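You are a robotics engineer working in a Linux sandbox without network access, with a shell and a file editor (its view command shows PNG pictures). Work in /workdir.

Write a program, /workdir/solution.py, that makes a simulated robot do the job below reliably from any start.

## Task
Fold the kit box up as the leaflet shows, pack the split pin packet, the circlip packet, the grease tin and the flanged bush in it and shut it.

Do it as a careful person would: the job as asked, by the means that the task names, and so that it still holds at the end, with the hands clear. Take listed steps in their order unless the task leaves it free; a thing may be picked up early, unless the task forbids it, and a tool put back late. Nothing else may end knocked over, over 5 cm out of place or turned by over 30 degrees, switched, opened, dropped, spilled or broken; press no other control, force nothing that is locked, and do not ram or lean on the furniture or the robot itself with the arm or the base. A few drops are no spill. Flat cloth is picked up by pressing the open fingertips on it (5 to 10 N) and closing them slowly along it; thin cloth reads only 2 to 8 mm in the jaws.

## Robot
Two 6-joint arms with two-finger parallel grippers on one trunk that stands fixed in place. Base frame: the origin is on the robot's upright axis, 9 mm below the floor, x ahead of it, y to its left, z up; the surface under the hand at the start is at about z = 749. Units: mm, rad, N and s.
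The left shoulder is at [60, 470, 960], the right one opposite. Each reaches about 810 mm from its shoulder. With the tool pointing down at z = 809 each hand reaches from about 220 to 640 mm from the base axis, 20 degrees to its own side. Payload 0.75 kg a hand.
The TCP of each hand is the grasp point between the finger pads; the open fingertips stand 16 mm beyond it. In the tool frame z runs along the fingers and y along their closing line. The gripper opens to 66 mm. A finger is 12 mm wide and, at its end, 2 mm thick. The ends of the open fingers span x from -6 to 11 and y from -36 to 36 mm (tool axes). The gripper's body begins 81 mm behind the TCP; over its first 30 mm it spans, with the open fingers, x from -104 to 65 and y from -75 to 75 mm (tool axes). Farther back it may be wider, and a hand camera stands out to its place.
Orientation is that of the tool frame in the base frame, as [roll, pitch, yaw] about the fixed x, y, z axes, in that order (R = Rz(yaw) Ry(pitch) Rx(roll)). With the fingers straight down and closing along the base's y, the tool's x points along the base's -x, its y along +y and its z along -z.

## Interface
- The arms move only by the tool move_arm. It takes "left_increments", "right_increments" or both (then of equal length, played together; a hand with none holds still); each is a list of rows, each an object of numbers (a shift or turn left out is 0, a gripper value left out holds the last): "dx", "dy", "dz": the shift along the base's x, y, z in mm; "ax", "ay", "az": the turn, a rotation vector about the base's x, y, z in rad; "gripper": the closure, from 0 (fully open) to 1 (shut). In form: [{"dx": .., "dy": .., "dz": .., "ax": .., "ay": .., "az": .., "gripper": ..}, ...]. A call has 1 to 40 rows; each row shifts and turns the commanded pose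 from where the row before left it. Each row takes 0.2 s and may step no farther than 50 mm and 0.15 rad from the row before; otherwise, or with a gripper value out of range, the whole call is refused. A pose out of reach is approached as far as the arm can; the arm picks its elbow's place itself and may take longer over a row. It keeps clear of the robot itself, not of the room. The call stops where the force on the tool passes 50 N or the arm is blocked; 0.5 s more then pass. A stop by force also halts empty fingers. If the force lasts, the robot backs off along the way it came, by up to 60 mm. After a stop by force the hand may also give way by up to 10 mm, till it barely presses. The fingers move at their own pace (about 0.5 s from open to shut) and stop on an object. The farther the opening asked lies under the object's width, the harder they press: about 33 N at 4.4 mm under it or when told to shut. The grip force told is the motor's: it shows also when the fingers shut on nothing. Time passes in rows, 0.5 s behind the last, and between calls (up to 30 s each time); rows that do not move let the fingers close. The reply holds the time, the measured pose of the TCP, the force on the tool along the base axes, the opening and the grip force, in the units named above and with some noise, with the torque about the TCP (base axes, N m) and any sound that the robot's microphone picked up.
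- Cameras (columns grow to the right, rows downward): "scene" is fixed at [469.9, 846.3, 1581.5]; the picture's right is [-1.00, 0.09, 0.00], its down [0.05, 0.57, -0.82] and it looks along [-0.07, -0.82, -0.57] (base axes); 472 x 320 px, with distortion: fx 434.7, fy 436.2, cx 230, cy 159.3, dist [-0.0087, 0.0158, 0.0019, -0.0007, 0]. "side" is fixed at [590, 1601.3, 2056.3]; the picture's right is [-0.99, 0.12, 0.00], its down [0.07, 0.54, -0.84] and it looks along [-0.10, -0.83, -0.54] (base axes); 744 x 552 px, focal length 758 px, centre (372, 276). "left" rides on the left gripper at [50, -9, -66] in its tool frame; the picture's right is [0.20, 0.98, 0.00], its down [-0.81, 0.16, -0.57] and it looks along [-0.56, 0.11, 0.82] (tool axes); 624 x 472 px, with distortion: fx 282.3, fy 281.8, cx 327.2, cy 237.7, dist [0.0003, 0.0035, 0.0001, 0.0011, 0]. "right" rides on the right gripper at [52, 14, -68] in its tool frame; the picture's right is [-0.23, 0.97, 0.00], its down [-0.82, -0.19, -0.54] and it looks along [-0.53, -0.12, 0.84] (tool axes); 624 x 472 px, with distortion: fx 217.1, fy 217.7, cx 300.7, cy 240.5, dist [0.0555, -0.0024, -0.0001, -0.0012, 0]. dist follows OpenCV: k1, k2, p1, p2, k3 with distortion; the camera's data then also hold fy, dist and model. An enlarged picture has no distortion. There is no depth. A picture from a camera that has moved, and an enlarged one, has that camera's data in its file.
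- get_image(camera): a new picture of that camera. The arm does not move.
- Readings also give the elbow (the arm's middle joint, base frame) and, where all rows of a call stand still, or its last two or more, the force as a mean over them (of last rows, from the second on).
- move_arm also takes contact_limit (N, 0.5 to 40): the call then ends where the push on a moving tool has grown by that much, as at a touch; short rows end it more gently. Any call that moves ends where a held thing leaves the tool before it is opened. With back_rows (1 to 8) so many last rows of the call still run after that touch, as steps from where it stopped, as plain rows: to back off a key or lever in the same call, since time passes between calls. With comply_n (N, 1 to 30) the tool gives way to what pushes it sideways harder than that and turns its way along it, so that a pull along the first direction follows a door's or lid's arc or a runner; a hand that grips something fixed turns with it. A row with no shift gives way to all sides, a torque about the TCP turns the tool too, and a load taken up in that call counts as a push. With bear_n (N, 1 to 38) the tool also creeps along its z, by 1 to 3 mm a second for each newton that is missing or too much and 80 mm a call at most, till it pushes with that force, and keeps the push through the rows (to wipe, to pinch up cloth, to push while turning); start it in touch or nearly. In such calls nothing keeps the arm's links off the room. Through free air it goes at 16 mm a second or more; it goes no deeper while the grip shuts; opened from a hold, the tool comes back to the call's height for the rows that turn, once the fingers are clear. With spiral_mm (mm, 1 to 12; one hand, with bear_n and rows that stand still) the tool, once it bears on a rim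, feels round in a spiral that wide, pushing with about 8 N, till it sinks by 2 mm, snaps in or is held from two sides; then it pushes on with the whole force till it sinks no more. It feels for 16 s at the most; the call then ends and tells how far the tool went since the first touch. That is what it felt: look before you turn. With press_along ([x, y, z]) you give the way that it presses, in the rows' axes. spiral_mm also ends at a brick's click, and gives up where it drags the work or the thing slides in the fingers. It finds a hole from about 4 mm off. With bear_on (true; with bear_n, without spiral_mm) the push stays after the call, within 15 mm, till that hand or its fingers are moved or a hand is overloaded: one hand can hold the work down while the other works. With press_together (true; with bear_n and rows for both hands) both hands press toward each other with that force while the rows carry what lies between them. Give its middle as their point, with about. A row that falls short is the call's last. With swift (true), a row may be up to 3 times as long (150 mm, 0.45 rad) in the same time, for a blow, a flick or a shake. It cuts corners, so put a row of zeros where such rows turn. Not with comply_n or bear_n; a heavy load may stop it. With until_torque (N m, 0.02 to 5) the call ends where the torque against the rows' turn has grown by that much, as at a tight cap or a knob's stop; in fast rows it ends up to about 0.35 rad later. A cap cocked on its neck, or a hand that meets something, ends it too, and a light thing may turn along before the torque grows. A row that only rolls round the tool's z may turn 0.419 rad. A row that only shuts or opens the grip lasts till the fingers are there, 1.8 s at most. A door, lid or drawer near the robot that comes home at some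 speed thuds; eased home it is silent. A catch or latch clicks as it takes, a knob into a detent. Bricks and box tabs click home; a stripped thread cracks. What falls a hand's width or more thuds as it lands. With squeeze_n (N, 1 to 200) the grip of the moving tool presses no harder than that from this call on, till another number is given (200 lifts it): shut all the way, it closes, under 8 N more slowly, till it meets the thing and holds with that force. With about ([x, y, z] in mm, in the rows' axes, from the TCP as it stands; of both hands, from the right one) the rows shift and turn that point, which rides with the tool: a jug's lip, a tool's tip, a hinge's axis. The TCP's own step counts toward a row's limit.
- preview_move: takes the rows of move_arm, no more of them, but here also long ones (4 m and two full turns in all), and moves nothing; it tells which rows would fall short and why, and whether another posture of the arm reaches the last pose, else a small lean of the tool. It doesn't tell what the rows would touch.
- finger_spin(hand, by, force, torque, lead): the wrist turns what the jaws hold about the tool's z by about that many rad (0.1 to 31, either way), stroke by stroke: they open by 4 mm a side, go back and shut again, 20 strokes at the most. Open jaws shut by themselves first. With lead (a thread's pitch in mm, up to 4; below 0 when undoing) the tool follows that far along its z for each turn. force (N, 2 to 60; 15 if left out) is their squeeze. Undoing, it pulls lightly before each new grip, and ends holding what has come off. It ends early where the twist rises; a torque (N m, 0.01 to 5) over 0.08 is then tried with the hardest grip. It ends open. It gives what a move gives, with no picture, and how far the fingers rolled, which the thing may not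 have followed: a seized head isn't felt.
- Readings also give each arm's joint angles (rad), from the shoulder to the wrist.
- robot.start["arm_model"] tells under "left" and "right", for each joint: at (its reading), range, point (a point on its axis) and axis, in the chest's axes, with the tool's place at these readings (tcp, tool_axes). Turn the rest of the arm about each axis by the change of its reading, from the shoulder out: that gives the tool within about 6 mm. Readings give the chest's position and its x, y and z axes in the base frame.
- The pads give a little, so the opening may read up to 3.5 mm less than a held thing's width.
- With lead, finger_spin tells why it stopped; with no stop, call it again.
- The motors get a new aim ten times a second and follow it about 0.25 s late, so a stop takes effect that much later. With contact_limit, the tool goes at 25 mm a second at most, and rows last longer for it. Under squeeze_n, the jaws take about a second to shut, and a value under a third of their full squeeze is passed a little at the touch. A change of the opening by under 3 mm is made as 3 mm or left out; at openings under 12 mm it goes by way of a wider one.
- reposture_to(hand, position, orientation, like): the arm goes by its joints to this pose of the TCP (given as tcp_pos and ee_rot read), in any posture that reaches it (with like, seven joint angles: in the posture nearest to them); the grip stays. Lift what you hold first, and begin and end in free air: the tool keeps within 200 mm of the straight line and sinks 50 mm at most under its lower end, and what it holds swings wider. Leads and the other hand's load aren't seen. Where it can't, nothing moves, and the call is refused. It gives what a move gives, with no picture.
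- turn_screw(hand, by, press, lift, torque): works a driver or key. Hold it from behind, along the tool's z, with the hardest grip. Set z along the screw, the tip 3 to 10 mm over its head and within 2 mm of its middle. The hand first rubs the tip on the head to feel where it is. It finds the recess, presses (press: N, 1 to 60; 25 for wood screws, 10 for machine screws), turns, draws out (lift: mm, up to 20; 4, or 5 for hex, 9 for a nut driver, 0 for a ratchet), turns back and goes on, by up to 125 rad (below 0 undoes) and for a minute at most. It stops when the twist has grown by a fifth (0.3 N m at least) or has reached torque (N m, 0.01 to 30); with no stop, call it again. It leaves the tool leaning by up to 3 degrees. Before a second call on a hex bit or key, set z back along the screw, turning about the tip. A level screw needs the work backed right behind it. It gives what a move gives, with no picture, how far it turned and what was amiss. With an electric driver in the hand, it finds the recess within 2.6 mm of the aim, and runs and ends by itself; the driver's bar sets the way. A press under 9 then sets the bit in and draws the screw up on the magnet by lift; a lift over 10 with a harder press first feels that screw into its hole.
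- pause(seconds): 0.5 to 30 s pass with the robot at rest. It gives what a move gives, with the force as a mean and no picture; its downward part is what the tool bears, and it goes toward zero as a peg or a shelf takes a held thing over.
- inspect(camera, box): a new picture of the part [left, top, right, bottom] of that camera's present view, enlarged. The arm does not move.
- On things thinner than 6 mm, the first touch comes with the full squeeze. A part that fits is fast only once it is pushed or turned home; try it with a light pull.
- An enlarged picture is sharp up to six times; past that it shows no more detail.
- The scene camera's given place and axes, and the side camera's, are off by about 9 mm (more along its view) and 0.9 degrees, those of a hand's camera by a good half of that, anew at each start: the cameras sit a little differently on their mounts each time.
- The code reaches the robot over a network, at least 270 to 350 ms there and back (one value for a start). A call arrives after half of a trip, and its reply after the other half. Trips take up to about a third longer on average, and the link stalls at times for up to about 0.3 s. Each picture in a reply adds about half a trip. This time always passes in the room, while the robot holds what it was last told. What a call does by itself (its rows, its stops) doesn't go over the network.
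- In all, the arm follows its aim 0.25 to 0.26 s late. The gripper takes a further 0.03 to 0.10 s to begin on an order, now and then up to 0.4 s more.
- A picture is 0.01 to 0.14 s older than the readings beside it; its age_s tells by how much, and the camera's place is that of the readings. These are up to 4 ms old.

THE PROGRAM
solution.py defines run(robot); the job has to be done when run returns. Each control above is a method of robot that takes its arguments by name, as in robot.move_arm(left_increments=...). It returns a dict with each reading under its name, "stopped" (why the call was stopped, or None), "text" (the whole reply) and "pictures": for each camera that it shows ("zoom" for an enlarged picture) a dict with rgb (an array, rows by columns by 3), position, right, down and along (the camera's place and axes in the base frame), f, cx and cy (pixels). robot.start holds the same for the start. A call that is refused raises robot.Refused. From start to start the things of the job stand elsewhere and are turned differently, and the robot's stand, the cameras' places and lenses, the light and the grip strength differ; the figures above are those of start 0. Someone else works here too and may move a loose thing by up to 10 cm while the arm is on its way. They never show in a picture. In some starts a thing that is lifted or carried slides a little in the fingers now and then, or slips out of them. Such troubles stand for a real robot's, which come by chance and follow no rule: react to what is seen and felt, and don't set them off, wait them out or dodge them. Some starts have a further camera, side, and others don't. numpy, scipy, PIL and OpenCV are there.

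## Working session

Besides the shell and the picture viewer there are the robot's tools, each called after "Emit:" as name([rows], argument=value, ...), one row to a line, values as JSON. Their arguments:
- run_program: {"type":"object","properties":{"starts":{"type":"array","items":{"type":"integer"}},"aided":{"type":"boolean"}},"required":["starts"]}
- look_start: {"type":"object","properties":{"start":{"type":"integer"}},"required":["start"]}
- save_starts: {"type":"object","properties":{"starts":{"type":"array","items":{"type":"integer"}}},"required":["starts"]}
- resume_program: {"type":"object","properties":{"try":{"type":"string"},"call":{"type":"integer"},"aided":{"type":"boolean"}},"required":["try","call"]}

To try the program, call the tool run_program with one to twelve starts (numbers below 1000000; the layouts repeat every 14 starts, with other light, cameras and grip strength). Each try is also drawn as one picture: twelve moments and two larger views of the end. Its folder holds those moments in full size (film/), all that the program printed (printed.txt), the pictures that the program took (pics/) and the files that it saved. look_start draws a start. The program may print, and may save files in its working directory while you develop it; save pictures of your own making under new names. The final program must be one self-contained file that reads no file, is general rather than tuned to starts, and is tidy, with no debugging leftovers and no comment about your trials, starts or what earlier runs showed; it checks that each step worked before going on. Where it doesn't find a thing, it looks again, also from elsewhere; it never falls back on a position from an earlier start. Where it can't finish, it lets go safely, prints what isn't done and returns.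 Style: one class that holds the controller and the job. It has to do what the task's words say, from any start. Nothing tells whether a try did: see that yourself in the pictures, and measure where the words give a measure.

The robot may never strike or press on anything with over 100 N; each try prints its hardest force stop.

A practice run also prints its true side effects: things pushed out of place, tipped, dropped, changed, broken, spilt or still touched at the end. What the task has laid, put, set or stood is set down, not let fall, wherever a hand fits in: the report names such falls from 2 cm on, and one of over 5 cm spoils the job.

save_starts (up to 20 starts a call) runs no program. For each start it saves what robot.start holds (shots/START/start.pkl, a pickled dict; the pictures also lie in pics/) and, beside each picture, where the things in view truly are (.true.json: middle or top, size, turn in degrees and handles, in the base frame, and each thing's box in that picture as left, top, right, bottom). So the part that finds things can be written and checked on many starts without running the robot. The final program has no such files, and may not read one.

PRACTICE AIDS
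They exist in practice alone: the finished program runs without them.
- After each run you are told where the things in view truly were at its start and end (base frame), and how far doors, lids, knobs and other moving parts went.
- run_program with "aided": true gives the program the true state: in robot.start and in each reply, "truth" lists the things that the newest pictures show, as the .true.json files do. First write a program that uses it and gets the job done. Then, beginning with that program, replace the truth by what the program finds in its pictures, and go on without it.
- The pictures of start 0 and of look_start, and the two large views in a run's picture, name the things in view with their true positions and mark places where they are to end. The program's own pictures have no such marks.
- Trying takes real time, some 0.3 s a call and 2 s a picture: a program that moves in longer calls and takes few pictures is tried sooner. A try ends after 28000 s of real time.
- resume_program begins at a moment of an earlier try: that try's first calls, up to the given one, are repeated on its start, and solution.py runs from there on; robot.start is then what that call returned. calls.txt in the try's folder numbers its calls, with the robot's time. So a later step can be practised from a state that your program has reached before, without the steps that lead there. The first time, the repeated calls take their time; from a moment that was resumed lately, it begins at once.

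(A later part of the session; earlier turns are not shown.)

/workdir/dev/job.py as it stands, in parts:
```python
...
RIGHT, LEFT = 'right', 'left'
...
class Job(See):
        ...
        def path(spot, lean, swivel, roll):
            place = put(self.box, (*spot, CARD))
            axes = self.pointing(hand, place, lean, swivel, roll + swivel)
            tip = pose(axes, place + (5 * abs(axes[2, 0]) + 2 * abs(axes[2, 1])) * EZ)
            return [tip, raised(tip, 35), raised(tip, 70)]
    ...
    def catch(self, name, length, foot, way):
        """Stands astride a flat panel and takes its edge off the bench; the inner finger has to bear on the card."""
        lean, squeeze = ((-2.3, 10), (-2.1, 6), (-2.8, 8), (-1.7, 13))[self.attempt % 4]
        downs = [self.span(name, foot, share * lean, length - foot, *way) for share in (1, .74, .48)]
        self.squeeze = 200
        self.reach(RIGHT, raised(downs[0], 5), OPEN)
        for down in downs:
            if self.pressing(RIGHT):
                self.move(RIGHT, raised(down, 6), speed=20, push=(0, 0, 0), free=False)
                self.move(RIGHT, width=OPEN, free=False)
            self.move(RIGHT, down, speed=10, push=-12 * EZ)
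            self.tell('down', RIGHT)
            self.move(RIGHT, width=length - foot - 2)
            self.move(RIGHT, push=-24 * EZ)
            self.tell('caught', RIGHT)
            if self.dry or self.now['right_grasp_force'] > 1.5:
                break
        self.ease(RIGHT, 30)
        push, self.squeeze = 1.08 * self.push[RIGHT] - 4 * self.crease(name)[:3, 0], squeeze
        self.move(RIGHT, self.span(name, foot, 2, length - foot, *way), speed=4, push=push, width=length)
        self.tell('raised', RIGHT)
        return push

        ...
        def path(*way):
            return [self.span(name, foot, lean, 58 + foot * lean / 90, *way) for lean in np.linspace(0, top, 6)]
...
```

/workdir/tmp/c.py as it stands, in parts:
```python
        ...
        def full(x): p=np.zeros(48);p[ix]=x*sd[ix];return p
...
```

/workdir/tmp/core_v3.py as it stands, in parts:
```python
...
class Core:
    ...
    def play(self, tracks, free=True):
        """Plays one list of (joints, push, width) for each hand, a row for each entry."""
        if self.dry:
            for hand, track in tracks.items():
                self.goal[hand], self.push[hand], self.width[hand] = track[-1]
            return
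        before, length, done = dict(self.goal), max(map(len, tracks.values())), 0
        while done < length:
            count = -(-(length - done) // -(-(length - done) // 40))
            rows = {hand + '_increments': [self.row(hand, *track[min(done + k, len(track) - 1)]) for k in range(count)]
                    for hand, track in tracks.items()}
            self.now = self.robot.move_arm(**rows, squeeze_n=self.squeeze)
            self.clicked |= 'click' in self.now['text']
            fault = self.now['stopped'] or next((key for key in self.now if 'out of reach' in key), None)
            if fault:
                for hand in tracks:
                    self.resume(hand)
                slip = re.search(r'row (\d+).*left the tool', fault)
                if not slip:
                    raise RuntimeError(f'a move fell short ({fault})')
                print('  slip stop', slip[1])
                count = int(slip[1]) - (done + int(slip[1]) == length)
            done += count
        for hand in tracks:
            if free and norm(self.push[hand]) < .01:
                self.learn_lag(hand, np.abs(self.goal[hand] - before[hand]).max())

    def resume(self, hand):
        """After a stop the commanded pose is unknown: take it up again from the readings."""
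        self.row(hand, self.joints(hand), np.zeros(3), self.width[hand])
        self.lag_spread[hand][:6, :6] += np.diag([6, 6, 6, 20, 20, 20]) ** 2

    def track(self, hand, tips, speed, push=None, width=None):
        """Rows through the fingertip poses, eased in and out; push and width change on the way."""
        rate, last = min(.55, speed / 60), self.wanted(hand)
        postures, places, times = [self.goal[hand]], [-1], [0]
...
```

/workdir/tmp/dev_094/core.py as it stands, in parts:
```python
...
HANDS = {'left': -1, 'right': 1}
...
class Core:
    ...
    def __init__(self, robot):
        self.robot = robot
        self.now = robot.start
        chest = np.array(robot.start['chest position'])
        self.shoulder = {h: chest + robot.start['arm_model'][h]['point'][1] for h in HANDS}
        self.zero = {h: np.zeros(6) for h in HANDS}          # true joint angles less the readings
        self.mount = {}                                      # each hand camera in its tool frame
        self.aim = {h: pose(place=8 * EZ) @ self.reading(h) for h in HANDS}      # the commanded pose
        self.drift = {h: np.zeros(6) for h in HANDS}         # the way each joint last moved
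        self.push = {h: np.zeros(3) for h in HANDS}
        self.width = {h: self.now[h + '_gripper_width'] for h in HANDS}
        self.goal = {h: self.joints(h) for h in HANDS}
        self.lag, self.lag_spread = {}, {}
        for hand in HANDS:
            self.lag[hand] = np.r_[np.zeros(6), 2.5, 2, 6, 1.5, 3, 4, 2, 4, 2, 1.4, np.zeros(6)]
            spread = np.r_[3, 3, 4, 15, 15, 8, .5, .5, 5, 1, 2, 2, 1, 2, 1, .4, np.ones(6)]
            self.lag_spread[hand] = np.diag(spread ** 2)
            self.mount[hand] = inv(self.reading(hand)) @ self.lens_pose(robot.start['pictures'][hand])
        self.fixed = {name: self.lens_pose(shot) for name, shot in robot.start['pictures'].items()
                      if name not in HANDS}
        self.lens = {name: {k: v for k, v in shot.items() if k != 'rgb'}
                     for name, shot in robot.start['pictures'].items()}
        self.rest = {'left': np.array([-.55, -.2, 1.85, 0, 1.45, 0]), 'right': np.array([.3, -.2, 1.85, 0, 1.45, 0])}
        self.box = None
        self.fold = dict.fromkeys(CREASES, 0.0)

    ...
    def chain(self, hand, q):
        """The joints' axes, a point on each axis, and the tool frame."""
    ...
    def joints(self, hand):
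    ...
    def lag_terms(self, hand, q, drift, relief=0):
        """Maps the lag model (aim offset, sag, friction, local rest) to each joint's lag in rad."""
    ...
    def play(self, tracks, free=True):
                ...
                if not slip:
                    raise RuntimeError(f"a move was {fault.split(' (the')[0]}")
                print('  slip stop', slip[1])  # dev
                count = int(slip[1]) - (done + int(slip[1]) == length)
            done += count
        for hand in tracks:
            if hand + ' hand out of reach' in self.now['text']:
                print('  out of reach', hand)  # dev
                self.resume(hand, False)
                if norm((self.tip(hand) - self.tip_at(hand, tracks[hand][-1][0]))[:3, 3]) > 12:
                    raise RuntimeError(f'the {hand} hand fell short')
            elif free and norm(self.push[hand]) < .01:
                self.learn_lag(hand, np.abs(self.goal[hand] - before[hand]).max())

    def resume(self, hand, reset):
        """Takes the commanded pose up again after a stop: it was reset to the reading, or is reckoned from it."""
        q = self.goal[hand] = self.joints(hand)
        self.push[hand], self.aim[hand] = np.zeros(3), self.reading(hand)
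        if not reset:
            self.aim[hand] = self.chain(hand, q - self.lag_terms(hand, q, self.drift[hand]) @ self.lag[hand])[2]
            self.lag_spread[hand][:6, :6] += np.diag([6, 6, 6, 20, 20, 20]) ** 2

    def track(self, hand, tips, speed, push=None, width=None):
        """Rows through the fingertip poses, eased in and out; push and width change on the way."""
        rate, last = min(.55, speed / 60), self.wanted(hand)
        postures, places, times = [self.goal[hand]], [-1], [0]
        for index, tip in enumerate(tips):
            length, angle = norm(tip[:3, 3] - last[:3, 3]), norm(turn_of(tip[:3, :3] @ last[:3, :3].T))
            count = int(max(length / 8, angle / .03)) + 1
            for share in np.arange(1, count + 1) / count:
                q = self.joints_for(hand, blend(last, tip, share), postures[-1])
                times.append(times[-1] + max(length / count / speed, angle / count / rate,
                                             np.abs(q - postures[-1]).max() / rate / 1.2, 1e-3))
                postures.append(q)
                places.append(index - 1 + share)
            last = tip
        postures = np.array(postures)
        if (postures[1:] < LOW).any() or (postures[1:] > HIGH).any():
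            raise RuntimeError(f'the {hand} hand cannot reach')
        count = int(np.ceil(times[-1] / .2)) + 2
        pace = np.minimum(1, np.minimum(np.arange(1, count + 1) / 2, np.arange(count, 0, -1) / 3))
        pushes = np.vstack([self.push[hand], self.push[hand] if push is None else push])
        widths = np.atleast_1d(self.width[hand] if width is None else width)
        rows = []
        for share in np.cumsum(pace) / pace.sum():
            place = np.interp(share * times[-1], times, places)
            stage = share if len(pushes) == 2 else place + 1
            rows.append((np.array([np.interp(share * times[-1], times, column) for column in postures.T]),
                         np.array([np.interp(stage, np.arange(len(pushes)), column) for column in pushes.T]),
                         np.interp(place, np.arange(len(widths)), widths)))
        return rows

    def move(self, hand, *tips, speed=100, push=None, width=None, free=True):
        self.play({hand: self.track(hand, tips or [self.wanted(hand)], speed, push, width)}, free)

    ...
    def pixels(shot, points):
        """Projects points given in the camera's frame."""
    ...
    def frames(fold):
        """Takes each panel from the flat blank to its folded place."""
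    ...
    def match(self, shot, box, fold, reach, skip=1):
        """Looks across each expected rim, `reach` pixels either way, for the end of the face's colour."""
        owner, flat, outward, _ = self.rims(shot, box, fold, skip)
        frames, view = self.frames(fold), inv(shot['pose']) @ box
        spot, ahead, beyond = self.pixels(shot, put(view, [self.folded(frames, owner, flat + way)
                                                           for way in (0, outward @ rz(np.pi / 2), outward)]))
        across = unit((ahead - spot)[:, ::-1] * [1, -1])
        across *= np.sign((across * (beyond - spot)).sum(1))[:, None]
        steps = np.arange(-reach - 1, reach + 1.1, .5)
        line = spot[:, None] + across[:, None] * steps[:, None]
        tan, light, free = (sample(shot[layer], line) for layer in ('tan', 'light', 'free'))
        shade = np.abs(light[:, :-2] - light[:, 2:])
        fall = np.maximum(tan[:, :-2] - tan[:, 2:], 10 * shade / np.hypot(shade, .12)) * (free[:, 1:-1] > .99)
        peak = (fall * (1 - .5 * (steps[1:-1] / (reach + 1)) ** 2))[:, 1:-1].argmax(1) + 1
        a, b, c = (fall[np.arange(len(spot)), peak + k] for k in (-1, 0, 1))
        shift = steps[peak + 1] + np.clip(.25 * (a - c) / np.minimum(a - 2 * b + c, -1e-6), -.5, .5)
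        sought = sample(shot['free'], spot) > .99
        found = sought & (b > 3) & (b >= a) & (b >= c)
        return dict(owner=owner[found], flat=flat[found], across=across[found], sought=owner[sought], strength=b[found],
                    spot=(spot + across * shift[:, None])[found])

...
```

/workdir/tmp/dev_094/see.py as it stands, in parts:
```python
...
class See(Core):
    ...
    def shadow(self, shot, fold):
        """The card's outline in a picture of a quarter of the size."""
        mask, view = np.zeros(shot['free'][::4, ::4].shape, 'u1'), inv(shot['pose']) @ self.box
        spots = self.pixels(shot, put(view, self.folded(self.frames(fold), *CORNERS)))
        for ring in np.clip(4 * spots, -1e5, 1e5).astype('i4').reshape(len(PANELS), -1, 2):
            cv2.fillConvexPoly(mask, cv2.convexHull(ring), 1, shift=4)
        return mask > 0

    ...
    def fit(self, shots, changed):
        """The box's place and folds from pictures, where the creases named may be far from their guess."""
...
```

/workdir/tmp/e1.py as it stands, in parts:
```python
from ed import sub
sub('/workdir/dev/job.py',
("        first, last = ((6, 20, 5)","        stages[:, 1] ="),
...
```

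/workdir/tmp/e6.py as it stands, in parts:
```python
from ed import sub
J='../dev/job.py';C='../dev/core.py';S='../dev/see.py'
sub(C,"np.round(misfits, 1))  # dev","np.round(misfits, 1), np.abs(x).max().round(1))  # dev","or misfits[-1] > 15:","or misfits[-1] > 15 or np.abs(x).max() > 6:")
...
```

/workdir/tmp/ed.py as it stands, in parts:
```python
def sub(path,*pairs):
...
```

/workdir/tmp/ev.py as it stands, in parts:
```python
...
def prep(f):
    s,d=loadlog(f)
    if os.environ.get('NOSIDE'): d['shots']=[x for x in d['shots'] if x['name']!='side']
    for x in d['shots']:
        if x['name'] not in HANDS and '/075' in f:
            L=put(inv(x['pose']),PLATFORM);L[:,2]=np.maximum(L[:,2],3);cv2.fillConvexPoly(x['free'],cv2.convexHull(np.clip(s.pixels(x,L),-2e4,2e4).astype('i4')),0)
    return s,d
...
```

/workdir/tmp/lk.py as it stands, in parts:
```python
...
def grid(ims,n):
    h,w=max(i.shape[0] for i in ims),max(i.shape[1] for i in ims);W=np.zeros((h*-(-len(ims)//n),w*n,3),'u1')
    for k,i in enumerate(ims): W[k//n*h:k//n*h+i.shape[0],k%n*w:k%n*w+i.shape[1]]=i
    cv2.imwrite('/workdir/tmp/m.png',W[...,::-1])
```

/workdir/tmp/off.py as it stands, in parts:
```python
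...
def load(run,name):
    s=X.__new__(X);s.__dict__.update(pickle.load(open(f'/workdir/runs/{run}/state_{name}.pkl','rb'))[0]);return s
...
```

```bash
cd /workdir; grep -h "a move was" runs/0*/full.txt runs/0*/printed.txt | cut -c1-260 | sed 's/^[^:]*: //' | sed 's/[0-9.]\+/N/g' | sort | uniq -c; python - <<'E'
import pickle,glob,re,sys,numpy as np
sys.path.insert(0,'/workdir/dev')
np.set_printoptions(precision=1,suppress=True,linewidth=200)
for n in (219,222,213):
    d=f'/workdir/runs/094_start{n}';print(n)
    for l in open(d+'/full.txt'):
        m=re.match(r'STEP (\d+).*call (\d+)',l)
        if m and int(m[1])>=7:
            s=pickle.load(open(f'{d}/state_{m[2]}.pkl','rb'))[0]
            print(m[1],m[2],s['now']['left_tcp_pos'],s['aim']['left'][:3,3],s['lag']['left'][-6:],s['lag']['right'][-6:])
        elif 'slip stop' in l: print(l.strip())
E
```

```text
      2 a move was stopped in row N (left hand): the arm was blocked; the commanded pose is now the measured one
      6 a move was stopped in row N (left hand): the force on the tool passed its limit at N N
     85 a move was stopped in row N (right hand): the force on the tool passed its limit at N N
219
7 384 [329.9, 20.7, 817.8] [332.7  14.9 834.4] [ 0.4 -6.7  4.6  4.  -3.7 -3.1] [-0.4  0.1  0.9  2.6  0.1 -3.2]
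9 449 [405.9, -116.4, 866.3] [ 408.  -122.3  899.2] [ 0.  -5.   1.5  3.1 -1.7 -0.8] [-0.7  0.1  2.9  1.9 -1.1 -3.5]
10 506 [321.3, 309.1, 1043.2] [ 323.4  306.6 1046.6] [ 1.9 -8.9  5.6  3.3 -1.7  0.2] [-0.7  0.8 -1.6 -1.1 -1.5 -0. ]
11 564 [400.4, -97.5, 856.8] [ 406.8 -102.6  887.7] [-1.3 -9.6  5.3  4.6  3.1  0.1] [0.5 0.4 0.4 1.4 0.4 1.4]
slip stop 4
11 608 [321.1, 309.6, 1042.6] [ 316.9  313.6 1039. ] [ -0.2  -4.  -30.4  -5.5   6.1   1.1] [-0.2  2.8  3.9 -5.3 -5.4 -2.1]
slip stop 3
11 659 [321.2, 310.4, 1043.1] [ 317.9  314.6 1038.8] [ -2.   -3.  -36.2  -9.7  11.4  -1.3] [ 4.8  9.6  5.3 -7.1 -8.1 -0.3]
slip stop 1
12 697 [333.5, -151.9, 841.9] [ 330.6 -154.5  863.9] [  3.5   1.4 -46.8  -7.6  25.6  13.8] [  6.   10.   14.   -5.8 -11.3   2.5]
13 725 [301.6, -110.9, 840.0] [ 299.2 -114.4  857.3] [  4.9 -14.8 -21.8  -4.4   5.2   6.5] [  6.   10.   14.   -5.8 -11.3   2.5]
13 765 [321.4, 309.5, 1042.3] [ 314.8  312.8 1039.7] [ -1.4  31.8 -66.9   8.4  50.   -4.1] [  7.5   6.9  14.9  -1.9 -13.5  -0.6]
14 804 [360.8, -102.1, 853.2] [ 358.1 -105.7  873.5] [  4.7  -2.2 -28.6  -0.4   4.7   0.2] [  7.2   7.3  21.   -2.7 -14.4   1.5]
14 813 [518.5, 126.7, 841.6] [521.6 123.1 859. ] [  1.8  -2.8 -35.2   7.6  42.3  -8.6] [  7.2   7.3  21.   -2.7 -14.4   1.5]
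15 868 [294.1, -155.8, 850.3] [ 293.1 -161.   876.1] [  3.1  -4.4 -17.4   2.7   1.5  -1.5] [ -0.4   3.5  18.    1.1 -10.5  -6.5]
222
7 319 [326.6, 22.2, 802.0] [331.1  18.2 819.7] [-1.4 -0.7  2.9  1.6 -3.4 -3.8] [ 1.3 -2.9  3.9  1.   1.3  6.6]
8 376 [400.6, -142.8, 848.8] [ 402.9 -147.8  881.4] [-0.6 -0.5  1.5 -3.5 -0.5  0.5] [-1.  -1.9  2.7  0.4 -3.   8.1]
9 422 [321.4, 310.5, 1042.0] [ 322.5  307.5 1047.7] [ 1.9 -1.2  3.1  3.9 -1.9 -1.3] [-0.9 -4.   3.5  0.8  1.1  8.8]
10 466 [321.4, 310.4, 1042.0] [ 322.5  307.5 1047.7] [ 1.9 -1.2  3.1  3.9 -1.9 -1.3] [ 0.8 -2.   2.4 -1.5 -1.2  6.9]
11 532 [401.1, -88.9, 839.9] [405.3 -94.8 873.3] [-0.7 -1.8  1.8  2.5 -2.6 -1.5] [-2.3 -0.8 -2.2  2.   1.2  1.4]
12 567 [313.7, -118.2, 847.4] [ 315.2 -123.8  873.8] [-1.  -7.8  0.3 -1.8 -5.8 -0.6] [-1.8  2.4 -0.5  3.8  0.6  1.9]
13 610 [316.2, -136.9, 840.7] [ 317.5 -143.6  872.1] [ 1.1 -3.3 -0.3 -2.2  1.8  2. ] [ 1.  -3.2  5.4  0.7 -0.6  4.1]
14 636 [349.8, -86.3, 837.5] [352.  -93.8 867.9] [ 0.3 -0.5 -5.7 -2.9  8.2  3.6] [ 1.  -3.2  5.4  0.7 -0.6  4.1]
15 678 [266.9, -123.5, 842.1] [ 266.1 -129.8  867.9] [ 1.7 -7.4 -4.2  2.7 -1.4  1.9] [ 1.6 -1.  -2.7  0.9  0.4  4.2]
slip stop 6
15 753 [321.3, 309.7, 1042.5] [ 318.   313.5 1039.7] [  1.5   2.1 -33.1 -10.9  17.9   9.5] [ -21.3   37.1 -107.1   33.8   76.7  -14.9]
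15 831 [321.9, 309.9, 1042.3] [ 319.1  313.5 1041.3] [ -0.5   2.6 -28.3 -10.7  16.   13.2] [-27.   37.4 -96.7  37.6  66.  -11.8]
213
7 320 [347.3, -1.2, 805.5] [351.3  -4.1 825.7] [ 1.4  0.8  0.8  2.3 -0.2  2.8] [-0.   3.9 -2.7  2.8 -2.1 -2.7]
slip stop 12
8 384 [408.1, -146.9, 856.5] [ 409.3 -146.9  874.9] [ -1.3 -16.3   1.1  25.6 -10.8 -15.9] [  0.2  -1.8 -10.9  -0.1  -1.    0.7]
9 433 [321.6, 308.8, 1043.1] [ 318.   312.6 1037.5] [  3.2  -2.2 -35.9 -10.2  19.4  16.4] [  2.7   3.5 -23.6  11.5  28.1  -9.1]
10 474 [321.6, 308.9, 1043.1] [ 318.   312.6 1037.5] [  3.2  -2.2 -35.9 -10.2  19.4  16.4] [  7.  -10.5  -3.2  -7.6  -6.5   4.9]
11 536 [409.1, -98.0, 848.5] [410.5 -98.7 871. ] [  4.6  -4.5 -23.5  -5.   10.4  13.4] [ -0.8  -4.3  -8.1   8.5  -0.3 -13.2]
12 573 [311.8, -126.2, 846.1] [ 311.5 -130.1  865.1] [  3.8 -10.3 -27.  -13.4  18.   26.3] [ -1.3  -4.5  -4.5  10.2  -2.4 -15.2]
12 610 [320.9, 309.3, 1042.2] [ 321.2  311.4 1039.5] [  4.9   5.3 -32.1 -10.2  21.3  18.7] [ -4.   -4.4  -7.2   9.4  -0.1 -14.4]
13 646 [320.4, 310.1, 1042.2] [ 317.6  313.  1041.8] [  3.7   9.  -35.5 -11.2  21.3  18.7] [ -0.1   0.2 -18.   -8.4  10.4  -4.4]
14 684 [371.0, -103.5, 851.4] [ 371.6 -104.5  872.7] [ -0.    5.4 -47.6  -8.4  28.2  20.6] [  2.6   3.5 -15.7   3.3   4.5  -5.2]
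15 724 [279.5, -139.8, 847.3] [ 279.8 -143.5  869.3] [  2.1   0.2 -38.1 -12.8  30.8  27.7] [  2.3   4.2 -18.5   5.    4.   -2.1]
```

```bash
cd /workdir; grep -B8 -A6 "slip stop" runs/094_start219/full.txt | cut -c1-170 | head -24; python - <<'E'
import pickle,glob,re,sys,numpy as np
sys.path.insert(0,'/workdir/dev')
np.set_printoptions(precision=1,suppress=True,linewidth=200)
for n in (212,221,215):
    d=f'/workdir/runs/094_start{n}';print(n)
    for l in open(d+'/full.txt'):
        m=re.match(r'STEP (\d+).*call (\d+)',l)
        if m and (int(m[1])<4 or int(m[1])in(7,9,10,15)):
            s=pickle.load(open(f'{d}/state_{m[2]}.pkl','rb'))[0]
            print(m[1],m[2],s['now']['left_tcp_pos'],s['aim']['left'][:3,3]-s['now']['left_tcp_pos'],s['lag']['left'][-6:],s['lag']['right'][-6:])
        elif 'slip stop' in l or 'a move was' in l or 'out of' in l: print(l.strip())
f=open('/workdir/runs/094_start219/lag.pkl','rb')
while 1:
    try: d=pickle.load(f)
    except EOFError: break
    if 564<=d['n']<=600: print(d['n'],d['h'][0],(d['q']*1e3).round(),(d['e']*1e3).round(),d['p'])
E
```

```text
   choose l (60, 0, 0, 10) limits 17
   choose l ((1, 0), 180.0, 0, 20) card 7
   choose r (150, 0, 0, 35) limits 9
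   choose r ((0, 0), 225.0, 0, 20)  18
   part [470.9  70.1] [34. 36.] True
   choose l (60, 0, 0, 10) limits 17
   choose l ((1, 0), 180.0, 0, 20) card 7
[581] grip: box[0 0 0] y0 t0 | l [-248.6 -89.6 6.9] e[-0.6 -1.5 -1.6] F[ 0 -2 7] w39 g10
  slip stop 4
pack part 1 of 4: the part is not in the fingers
[593] look 0.60: box[-1 0 0] y0 t0
   choose r (0, 0)  18
[608] review: box[-1 0 0] y0 t0 Rbe=84
STEP 11 pack part 1 of 4 t=1355 call 608
   choose l (10, 60)  18
--
   choose l (30, 0, 0, 15)  18
   choose l ((1, 0), 180.0, 0, 20) card 7
   choose r (90, 0, 0, 40) limits 11
   choose r ((0, 0), 225.0, 0, 20)  18
   part [471.6  69.5] [36. 36.] True
   choose l (30, 0, 0, 15)  18
   choose l ((1, 0), 180.0, 0, 20) card 7
[632] grip: box[-1 0 0] y0 t0 | l [-248.8 -87.5 8.4] e[ 0. -0.8 -0.1] F[ 0 -1 6] w37 g9
212
0 66 [353.8, 545.6, 1043.3] [1.1 0.3 4.3] [ 0.1  0.5 -3.7  4.9  7.1  3. ] [ 2.8  3.3 -3.4  1.5 -2.2  2. ]
fold the right side: a move was stopped in row 3 (right hand): the force on the tool passed its limit at 57 N
0 170 [356.7, 545.9, 1042.2] [-0.1  0.1  6.8] [-3.5  6.6 -4.6  4.8  7.9  6.3] [ -4.8   5.9 -13.2   7.4   7.7 -11.3]
fold the right side: a move was stopped in row 3 (right hand): the force on the tool passed its limit at 54 N
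0 200 [356.4, 546.0, 1042.6] [ 0.3 -0.2 10.4] [-3.5 14.4 -2.6  5.5  7.6  8.5] [ -5.7  11.6 -15.5  10.    7.4 -10.6]
1 257 [356.4, 546.1, 1042.9] [ 0.3 -0.3 10.1] [-3.5 14.4 -2.6  5.5  7.6  8.5] [  1.8   4.3 -12.8  -3.2  11.   -4.5]
2 302 [356.4, 546.1, 1043.0] [ 0.3 -0.3 10. ] [-3.5 14.4 -2.6  5.5  7.6  8.5] [ -3.   -0.   -6.5   8.8   3.8 -15.3]
3 321 [288.1, -139.9, 766.4] [ -5.4   7.3 -16. ] [  1.    9.4 -10.3  -0.5  11.6  12.1] [  0.2   0.4  -6.6   5.8   4.2 -12.7]
7 425 [329.3, 24.0, 830.3] [ 3.3 -2.9 18.3] [ 1.3 10.1 -2.3  7.1  4.8  4.1] [ -2.    0.4  -6.    4.3   7.9 -14.1]
9 478 [388.0, -116.7, 881.2] [ 1.9 -2.7 29.7] [-0.4  8.3 -1.9  1.3  3.6 13.8] [ -2.9   2.3  -6.9   8.2   2.  -18.4]
10 530 [356.3, 545.9, 1043.7] [ 0.4 -1.3 11.6] [-0.3 13.1 -3.6  3.9  0.6 10.6] [ 2.  -4.   0.2  3.1  0.6 -9. ]
15 726 [273.0, -129.0, 856.9] [ 0.3 -5.6 29.4] [ 0.3  0.8  5.6  4.  -9.9  9.9] [  0.9   2.4  -8.4   4.3   3.9 -12.7]
221
0 64 [320.4, 310.9, 1042.4] [-1.8  1.3  5.5] [ 0.8  4.6 -7.9  1.7  2.5  4.5] [ 0.4  5.2  5.5  0.7 -8.2  6.8]
fold the right side: a move was stopped in row 1 (right hand): the force on the tool passed its limit at 50 N
0 110 [321.0, 310.4, 1042.9] [-2.   0.6  2.6] [  0.7  14.6 -13.   -2.1   4.1   7.2] [ 2.6 14.5 -9.4 -1.9  3.3 -0.2]
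1 136 [320.8, 310.2, 1042.8] [-1.8  0.8  2.7] [  0.7  14.6 -13.   -2.1   4.1   7.2] [  3.7   8.2 -10.2  -2.4   1.5   5.1]
2 185 [320.7, 310.3, 1042.6] [-1.7  0.7  2.9] [  0.7  14.6 -13.   -2.1   4.1   7.2] [ -0.8  14.4 -15.5   1.2  10.6  -2. ]
3 216 [290.0, -102.6, 752.7] [-7.3  5.7 -9.8] [  4.2  12.5 -20.4  -3.9   4.5  13.6] [ -0.8  12.7 -12.7   1.5   5.5  -1.4]
7 342 [349.2, -54.1, 805.1] [ 3.8 -2.7 21.2] [ 2.1  5.1 -8.5 -0.3  0.9  4.1] [-2.9 12.7 -7.4  1.2  3.2 -3.4]
out of reach left
out of reach left
out of reach left
out of reach left
9 459 [320.8, 310.1, 1042.7] [-1.5  2.7 12.3] [ -1.2  15.2  -3.2  -4.8 -11.7  -0.8] [  1.6  12.3 -10.    1.8   2.1   3.4]
10 502 [320.8, 310.0, 1043.0] [-1.5  2.8 12. ] [ -1.2  15.2  -3.2  -4.8 -11.7  -0.8] [ 3.6 13.3 -9.6  0.2  5.8  1.4]
15 693 [320.9, 309.9, 1042.7] [ 1.5 -0.4  8.7] [-1.4 12.5 -0.4  2.3  0.7 -2.6] [ 1.2 13.9 -9.7 -0.9  0.9  0.5]
215
0 66 [321.0, 309.1, 1042.6] [-1.7  1.8  6.4] [-1.   4.6 -4.1  0.1  2.8  5.2] [-1.   0.8 -5.9  3.7  1.6 -2.9]
1 122 [320.8, 309.4, 1042.7] [-1.5  1.5  6.3] [-1.   4.6 -4.1  0.1  2.8  5.2] [-1.3  1.  -4.7  0.6  3.1 -2.2]
2 168 [320.7, 309.6, 1042.6] [-1.4  1.3  6.4] [-1.   4.6 -4.1  0.1  2.8  5.2] [-1.   3.4 -2.5  0.6  0.2 -0.6]
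3 188 [285.2, -59.5, 763.4] [ -3.6   5.9 -13.1] [ 3.1  4.  -1.3  0.9  4.1  5.1] [-0.5  4.1 -2.4  1.9 -0.1 -0.8]
7 282 [361.0, 17.1, 820.9] [ 4.4 -2.8 20.1] [0.7 6.9 2.1 3.2 2.4 3. ] [-2.2  5.2 -2.4  0.7  0.6 -0.7]
9 388 [320.8, 309.4, 1041.9] [ 0.9 -1.1  2.2] [ 1.7 -0.3  0.8  1.5 -1.3  2.2] [-2.1  3.7 -1.2  0.6 -0.1 -2.9]
10 443 [320.8, 309.4, 1041.7] [ 0.9 -1.1  2.4] [ 1.7 -0.3  0.8  1.5 -1.3  2.2] [-0.5  5.3 -3.9  0.7  2.5 -2.7]
15 636 [289.8, -127.8, 845.9] [ 2.3 -6.1 27.4] [ 0.3 -2.4  0.7  1.9  0.5  1.1] [-0.   1.6  1.8 -0.3 -4.1 -3.4]
565 r [ 302. -206. 1856.   -3. 1445.    0.] [ 3.  6. -2. -5. -6.  3.] [0. 0. 0.]
566 r [ 302. -206. 1856.   -3. 1445.    0.] [ 3.  5. -2. -5. -6.  3.] [0. 0. 0.]
567 l [-691.  467. 1002.  -17. 1524.  -34.] [-2. 19. -3. -4.  0.  4.] [0. 0. 0.]
568 l [-690.  459. 1004.  -17. 1524.  -33.] [-1. 16. -1. -5. -2.  5.] [0. 0. 0.]
569 l [-690.  456. 1018.  -12. 1522.  -38.] [ 0. 12. -2. -2. -2.  2.] [0. 0. 0.]
571 l [-771.  704. 1208.   20. 1089. -220.] [  3. -22.   8.  -4.  -8.   5.] [0. 0. 0.]
572 l [-771.  712. 1203.   21. 1091. -227.] [  3. -17.   5.  -2.  -5.  -0.] [0. 0. 0.]
573 l [-771.  712. 1178.   19. 1105. -222.] [ 3. -3. -1. -2.  0. -2.] [0. 0. 0.]
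574 l [-771.  712. 1189.   21. 1096. -223.] [ 3. 13. -3. -2.  0.  1.] [0. 0. 0.]
575 l [-771.  706. 1197.   19. 1093. -223.] [  3.  11.  13.  -2. -11.   2.] [0. 0. 0.]
577 l [-770.  804. 1108.   19. 1080. -220.] [ -3. -16.   5.  -1.  -1.  -2.] [0. 0. 0.]
578 l [-769.  855. 1138.   21. 1002. -223.] [ -2. -19.   0.  -3.  -1.   3.] [0. 0. 0.]
579 l [-769.  899. 1150.   23.  951. -227.] [ -2. -19.   6.  -3.  -3.   2.] [0. 0. 0.]
580 l [-768.  900. 1150.   25.  949. -232.] [ -1. -18.   6.  -1.  -5.  -3.] [0. 0. 0.]
583 l [-768.  840. 1115.   21. 1029. -225.] [  1.   6. -12.  -1.   8.  -4.] [0. 0. 0.]
584 l [-769.  831. 1094.   21. 1042. -231.] [ -3.   7. -16.   1.   9.  -3.] [0. 0. 0.]
585 l [-768.  827. 1093.   19. 1049. -227.] [ -2.  10. -14.  -1.   5.  -2.] [0. 0. 0.]
586 l [-768.  733. 1075.   14. 1155. -218.] [ 4. 19. -8. -2.  6.  1.] [0. 0. 0.]
587 r [ 304. -206. 1856.   -7. 1442.    2.] [ 1. 10. -6. -1. -1.  4.] [0. 0. 0.]
588 r [ 304. -206. 1840.   -9. 1459.    2.] [ 1. 10.  6. -3. -5.  6.] [0. 0. 0.]
589 r [ 309. -199. 1661.  -12. 1635.   -7.] [ 1. -7.  8. -3. -8.  0.] [0. 0. 0.]
594 l [-557. -183. 1817.   -3. 1469.   -5.] [ -8.  20. -19.   4.  10.  -8.] [0. 0. 0.]
595 l [-549. -192. 1834.   -4. 1471.   -0.] [ -1.  15. -16.  -0.  11.  -2.] [0. 0. 0.]
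596 l [-548. -192. 1842.   -3. 1461.   -0.] [  3.  14. -11.  -5.  13.  -2.] [0. 0. 0.]
597 r [ 303. -194. 1844.   -2. 1450.    2.] [ 4. -6. -9. -4.  3. -1.] [0. 0. 0.]
598 r [ 302. -194. 1845.   -2. 1450.    2.] [ 3. -5. -9. -4.  2. -1.] [0. 0. 0.]
599 r [ 300. -198. 1847.    0. 1450.    1.] [ 2. 11. -8. -2.  1.  3.] [0. 0. 0.]
600 r [ 300. -200. 1851.    0. 1449.    1.] [ 2.  9. -6. -1. -0.  3.] [0. 0. 0.]
```

```bash
cd /workdir; python - <<'E'
import sys;sys.path.insert(0,'tmp')
from ed import sub
sub('dev/core.py',"""                for hand in HANDS:
                    if hand in tracks or hand + ' hand' in fault:
                        self.resume(hand, hand + ' hand' in fault)
""","""                for hand in HANDS:
                    if self.push[hand].any():
                        tracks.setdefault(hand, [(self.goal[hand], self.push[hand], self.width[hand])])
                    self.resume(hand)
""","self.resume(hand, False)","self.resume(hand)",
("    def resume(self, hand, reset):","    def track("),'''    def resume(self, hand):
        """Takes the commanded pose up again after a stop, which leaves the arm floating where it is."""
        q = self.goal[hand] = self.joints(hand)
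        self.push[hand], self.drift[hand] = np.zeros(3), np.zeros(6)
        self.aim[hand] = self.chain(hand, q - self.lag_terms(hand, q, self.drift[hand]) @ self.lag[hand])[2]
        self.lag_spread[hand][:6, :6] += np.diag([4, 4, 4, 12, 12, 12]) ** 2

''')
E
grep -B7 -A5 "a move was" runs/094_start2{12,21}/full.txt -h | cut -c1-170; grep -B3 -A2 "out of reach" runs/094_start221/full.txt | cut -c1-200;  grep -n "def draw" -A12 tmp/*.py | head -40
```

```text
[132] look 0.75: box[0 0 0] y-0 t0 Rw=100
   move to [ 374. -188.] -160 [-99, (9, 17)]
   choose r (('wing', 1), 0, 1, 0)  18
[136] carried: box[-2 19 1] y-13 t0 Rw=96 | r [131.9 179.1 29.7] e[ 0.4 -0.7 0.4] F[-2 0 -2] w2 g18
[141] look 0.64: box[1 0 0] y0 t0
   choose r (-1, 45, 20)  18
[145] down: box[0 0 0] y0 t0 | r [121.7 45.7 5.2] e[0.1 0.7 1.7] F[ 4 3 25] w66 g1
fold the right side: a move was stopped in row 3 (right hand): the force on the tool passed its limit at 57 N
[156] look 0.68: box[0 0 0] y0 t0
   choose r (0, 0)  18
[170] review: box[0 0 0] y0 t0
STEP 0 fold the right side t=329 call 170
   choose r (-1, 45, 20)  18
[176] down: box[0 0 0] y0 t0 | r [119.8 46. 5.6] e[-1.8 1. 2.4] F[ 3 2 25] w66 g0
fold the right side: a move was stopped in row 3 (right hand): the force on the tool passed its limit at 54 N
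[187] look 0.69: box[0 0 0] y0 t0
   choose r (0, 0)  18
[200] review: box[0 0 0] y0 t0
STEP 0 fold the right side t=381 call 200
   move to [ 374. -212.] -100 [-4, (8, 18)]
--
[70] down: box[0 0 0] y-0 t0 | r [122.9 -0.8 2.7] e[ 1.2 -0.8 0.8] F[ 4 -2 17] w66 g0
[72] caught: box[0 0 0] y-0 t0 | r [121.1 -0.5 2.9] e[-0.6 -0.5 1.1] F[ 4 -2 30] w57 g5
[73] raised: box[0 0 0] y-0 t0 Rs=4 | r [120.8 -0.3 4.8] e[-0.9 -0.3 0.7] F[ 8 -4 32] w57 g9
[74] prised: box[0 0 0] y-0 t0 Rs=19 | r [119.1 -0.4 11.2] e[-1. -0.4 0.6] F[12 -2 30] w56 g9
[75] prised: box[0 0 0] y-0 t0 Rs=44 | r [113.5 -0.8 20.2] e[-1.2 -0.8 0. ] F[14 -3 36] w54 g6
[82] look 0.72: box[0 0 0] y-0 t0 Rs=18
   choose r (1, 0, 0, 0)  18
fold the right side: a move was stopped in row 1 (right hand): the force on the tool passed its limit at 50 N
[96] look 0.70: box[0 1 0] y-0 t0
   choose r (0, 0)  18
[110] review: box[ 0 -1 0] y-0 t0
STEP 0 fold the right side t=194 call 110
   choose r (-1, 0, 10, 10)  18
[392] look 0.42 BAD inner 20/117 BAD Rs 80/88: box[ 1 -3 4] y0 t0
   choose l ((-70, -63.5, 54), 60, -20, 90) limits 0
[397] ridge: box[ 2 -3 3] y0 t2 | l [-71.4 -49.4 54.2] e[-0.6 -0.8 0.1] F[ 4 -8 17] w0 g0 | r [ 71.5 -73. 11.8] e[ 1.3 0.3 -1.7] F[-1 1 -1] w9 g7
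  out of reach left
[399] ridge: box[ 2 -3 2] y0 t1 inner=114 top=65 | l [-71.1 -48.9 53.3] e[0. 0. 0.] F[-2 1 20] w0 g0 | r [ 71.2 -72.3 10.3] e[ 0.9 0.9 -3.2] F[-1 0 -3] w9 g6
  out of reach left
[401] ridge: box[ 1 -2 1] y0 t1 front=90 inner=112 top=68 | l [-70.1 -49.9 52.7] e[0. 0. 0.] F[-5 7 21] w0 g0 | r [ 71.6 -72. 7.8] e[ 1.3 1.3 -5.7] F[-2 -1 0] w9 g7
  out of reach left
  SOUND 404 heard: click, click
  out of reach left
[405] ridge: box[ 1 -2 5] y1 t4 inner=96 top=83 | l [-69.5 -53. 50.7] e[0. 0. 0.] F[-2 6 27] w0 g0 | r [ 72.1 -71.9 7. ] e[ 1.9 1.4 -6.5] F[0 0 0] w14 g0
[412] look 0.54 BAD Lfe 105/90 BAD top 65/90 BAD front 109/89: box[-1 -1 0] y-0 t0 inner=89 top=90
tmp/sol_086.py:1874:    def draw_near(self, part):
tmp/sol_086.py-1875-        """Drags a part by its top toward the nearer hand."""
tmp/sol_086.py-1876-        start = put(part['frame'], (0, 0, PART_HEIGHT + 3))
tmp/sol_086.py-1877-        hand = self.nearest(start)
tmp/sol_086.py-1878-        end = start + 110 * unit((self.shoulder[hand] - start) * [1, 1, 0])
tmp/sol_086.py-1879-        if part['where'] == 'tray':
tmp/sol_086.py-1880-            end = put(self.tray, np.clip(put(inv(self.tray), end), np.r_[50 - TRAY[:2], 0], np.r_[TRAY[:2] - 50, 50]))
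tmp/sol_086.py-1881-
tmp/sol_086.py-1882-        def path(lean, roll):
tmp/sol_086.py-1883-            tips = [pose(self.pointing(hand, start, lean, 0, roll), place) for place in (start, end)]
tmp/sol_086.py-1884-            return [*tips, raised(tips[0], 50)]
tmp/sol_086.py-1885-        self.clear(OTHER[hand])
tmp/sol_086.py-1886-        tips = path(*self.choose(hand, path, ranked(costs(range(0, 61, 10), .1), costs((0, 180))), 20, card=self.card_cloud()))
```

```bash
cd /workdir; python - <<'E'
import sys;sys.path.insert(0,'tmp')
from ed import sub
sub('dev/job.py',"            self.move(RIGHT, push=-24 * EZ)\n","            self.move(RIGHT, push=-np.clip(42 - self.now['right_force'][2], 12, 24) * EZ)\n")
E
cd tmp; cat off.py | head -30; cat > ev1.py <<'E'
from ev import *
def draw(s,x,fold,col,im):
    fr=s.frames(fold)
    for k,p in PANELS.items():
        u=s.pixels(x,put(inv(x['pose'])@s.box@fr[k],np.pad(p[3],((0,0),(0,1)))));cv2.polylines(im,[u.round().astype('i4')],True,col,1)
    return im
ims=[]
for f in sys.argv[1:]:
    s,d=prep(f);T={**s.fold,**d['F']};print('share',s.fit(d['shots'],list(d['expect'])))
    for x in d['shots']:
        o=x['name']
        for F in (s.fold,T):
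            m=s.match(x,s.box,F,2.5,2);o+=' | n%d f%.0f t%.0f/%.0f'%(len(m['sought']),np.minimum(m['strength']/8,1).sum(),x['tint'][s.shadow(x,F)].sum(),np.abs(x['tint'][s.shadow(x,F)]).sum())
        print(o);im=np.clip(x['rgb']*(.9+.6*x['free'][...,None]),0,255).astype('u1');ims.append(cv2.resize(draw(s,x,s.fold,(255,0,0),im),(640,440),interpolation=cv2.INTER_AREA))
grid(ims[:4],2)
E
python ev1.py ../runs/094_start221/log_0707_look.pkl ../runs/094_start221/log_0728_review.pkl
```

```text
import sys;sys.path[:0]=['/workdir/dev']
from dbg import *
def load(run,name):
    s=X.__new__(X);s.__dict__.update(pickle.load(open(f'/workdir/runs/{run}/state_{name}.pkl','rb'))[0]);return s
np.set_printoptions(precision=2)
share 0.17383512544802868
scene | n101 f51 t116/152 | n100 f57 t115/152
left | n66 f22 t381/404 | n46 f15 t383/408
right | n98 f9 t278/342 | n98 f19 t288/348
share 0.178714859437751
scene | n94 f36 t57/87 | n101 f31 t39/189
right | n59 f8 t265/413 | n85 f6 t74/456
right | n81 f16 t209/335 | n98 f12 t92/579
```

View /workdir/tmp/m.png

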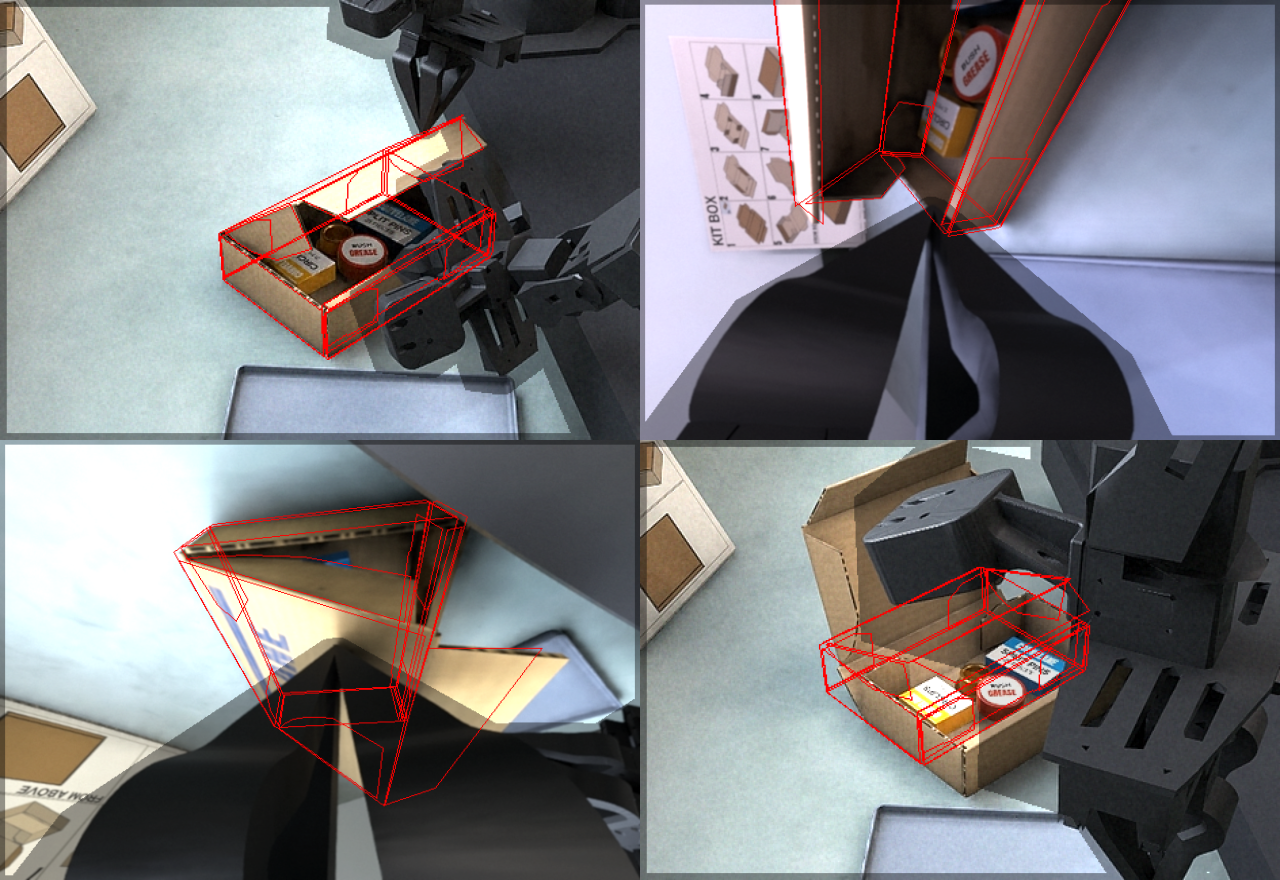

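```bash
cd /workdir; sed -n 1,30p dev/see.py; grep -n "def match" -A42 dev/core.py; python - <<'E'
import re,glob,numpy as np
for run in ('085','087','094'):
  for d in sorted(glob.glob(f'/workdir/runs/{run}_start*')):
    S=[]
    for l in open(d+'/full.txt'):
        m=re.match(r'STEP (\d+)',l)
        if m: st=m[1]
        m=re.match(r'\[(\d+)\] look (0\.\d+)',l)
        if m: S.append((float(m[2]),st,m[1]))
    print(d[-12:],np.median([s[0] for s in S]).round(2),[s for s in S if s[0]<.36])
E
```

```text
from core import *

TRAY = np.array([93.0, 112.0, 13.0])                   # half its sides along the rim, and the rim's height
TRAY_FLOOR, PART_HEIGHT = 3.5, 17.5
LEAFLET = np.array([210.0, 155.0, 265.0])              # half its width, and its top edge from its foot
SHAPES = {('front', 'top', 'inner'): ((0, 0, 0), (0, 30, 8), (25, 45, 10), (52, 50, 15), (52, 60, 50), (52, 45, 105), (90, 86, 94)),
          ('back', 'lid', 'flap'): ((0, 0, 0), (0, 0, 45), (20, 10, 48), (40, 6, 48), (40, 25, 55), (5, 25, 55), (48, 43, 55),
                                    (69, 47, 55), (86, 60, 55), (86, 79, 92), (89, 91, 86))}
GRID = lattice([(-240, 240), (-240, 240), (0, 0)], 1).reshape(481, 481, 3)
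CORNERS = (np.repeat(range(len(PANELS)), 12),
           np.concatenate([np.c_[np.resize(panel[3], (12, 2)), [CARD / 2] * 12] for panel in PANELS.values()]))


def border(half, step):
    """Points round a rectangle, and the way out at each."""
    rows = [(side * half[k] * way + along * np.cross(way, EZ), side * way)
            for k, way in enumerate((EX, EY)) for side in (1, -1)
            for along in np.linspace(6 - half[1 - k], half[1 - k] - 6, int(2 * half[1 - k] / step))]
    return np.array(rows).transpose(1, 0, 2)


def disc(radius):
    return cv2.getStructuringElement(cv2.MORPH_ELLIPSE, (2 * radius + 1,) * 2)


def outlines(mask):
    return cv2.findContours(mask, cv2.RETR_EXTERNAL, cv2.CHAIN_APPROX_NONE)[0]


class See(Core):
522:    def match(self, shot, box, fold, reach, skip=1):
523-        """Looks across each expected rim, `reach` pixels either way, for the end of the face's colour."""
524-        owner, flat, outward, _ = self.rims(shot, box, fold, skip)
525-        frames, view = self.frames(fold), inv(shot['pose']) @ box
526-        spot, ahead, beyond = self.pixels(shot, put(view, [self.folded(frames, owner, flat + way)
527-                                                           for way in (0, outward @ rz(np.pi / 2), outward)]))
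528-        across = unit((ahead - spot)[:, ::-1] * [1, -1])
529-        across *= np.sign((across * (beyond - spot)).sum(1))[:, None]
530-        steps = np.arange(-reach - 1, reach + 1.1, .5)
531-        line = spot[:, None] + across[:, None] * steps[:, None]
532-        tan, light, free = (sample(shot[layer], line) for layer in ('tan', 'light', 'free'))
533-        shade = np.abs(light[:, :-2] - light[:, 2:])
534-        fall = np.maximum(tan[:, :-2] - tan[:, 2:], 10 * shade / np.hypot(shade, .12)) * (free[:, 1:-1] > .99)
535-        peak = (fall * (1 - .5 * (steps[1:-1] / (reach + 1)) ** 2))[:, 1:-1].argmax(1) + 1
536-        a, b, c = (fall[np.arange(len(spot)), peak + k] for k in (-1, 0, 1))
537-        shift = steps[peak + 1] + np.clip(.25 * (a - c) / np.minimum(a - 2 * b + c, -1e-6), -.5, .5)
538-        sought = sample(shot['free'], spot) > .99
539-        found = sought & (b > 3) & (b >= a) & (b >= c)
540-        return dict(owner=owner[found], flat=flat[found], across=across[found], sought=owner[sought], strength=b[found],
541-                    spot=(spot + across * shift[:, None])[found])
542-
543-    def misses(self, shot, found, view, frames):
544-        """How many pixels each matched rim lies from where a model puts it."""
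545-        model = self.pixels(shot, put(view, self.folded(frames, found['owner'], found['flat'])))
546-        return ((model - found['spot']) * found['across']).sum(1)
547-
548-    def align(self, shot, slack):
549-        """The camera's pose from the flat blank, starting up to `slack` rad off."""
550-        _, flat, outward, _ = self.rims(shot, self.box, self.fold, 2)
551-        view, frames = inv(shot['pose']) @ self.box, self.frames(self.fold)
552-        grid = np.arange(-slack, slack + 1e-6, 4 / shot['f'])
553-        swings = Rotation.from_rotvec(list(itertools.product(grid, grid, np.linspace(-.6, .6, 5) * slack))).as_matrix()
554-        inner, outer = (self.pixels(shot, put(view, flat + d * outward) @ swings.transpose(0, 2, 1)) for d in (-4, 4))
555-        score = (np.clip(sample(shot['hue'], inner) - sample(shot['hue'], outer), -.06, .06)
556-                 * sample(shot['free'], inner) * sample(shot['free'], outer)).sum(1)
557-        shot['pose'] = shot['pose'] @ pose(swings[score.argmax()].T)
558-        for reach in (10, 5, 3, 2):
559-            found, start = self.match(shot, self.box, self.fold, reach), shot['pose']
560-
561-            def moved(x):
562-                return start @ pose(turn(x[:3] / 200), x[3:])
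563-            fit = least_squares(lambda x: np.r_[self.misses(shot, found, inv(moved(x)) @ self.box, frames), x * .03],
564-                                np.zeros(6), loss='cauchy', f_scale=reach / 5)
085_start161 0.59 []
085_start165 0.59 []
085_start167 0.67 []
085_start168 0.66 []
085_start171 0.55 []
085_start173 0.57 []
085_start177 0.64 []
085_start180 0.62 []
085_start193 0.62 []
085_start195 0.62 []
087_start167 0.65 []
087_start197 0.61 []
087_start199 0.63 []
087_start201 0.65 []
087_start203 0.65 []
087_start205 0.65 []
087_start206 0.63 []
087_start207 0.68 []
087_start208 0.58 []
087_start210 0.58 []
094_start212 0.58 []
094_start213 0.63 []
094_start214 0.64 [(0.07, '5', '238')]
094_start215 0.65 []
094_start216 0.76 []
094_start217 0.68 []
094_start218 0.68 []
094_start219 0.67 []
094_start220 0.59 []
094_start221 0.58 [(0.17, '15', '707'), (0.29, '15', '716')]
094_start222 0.64 []
094_start223 0.67 []
```

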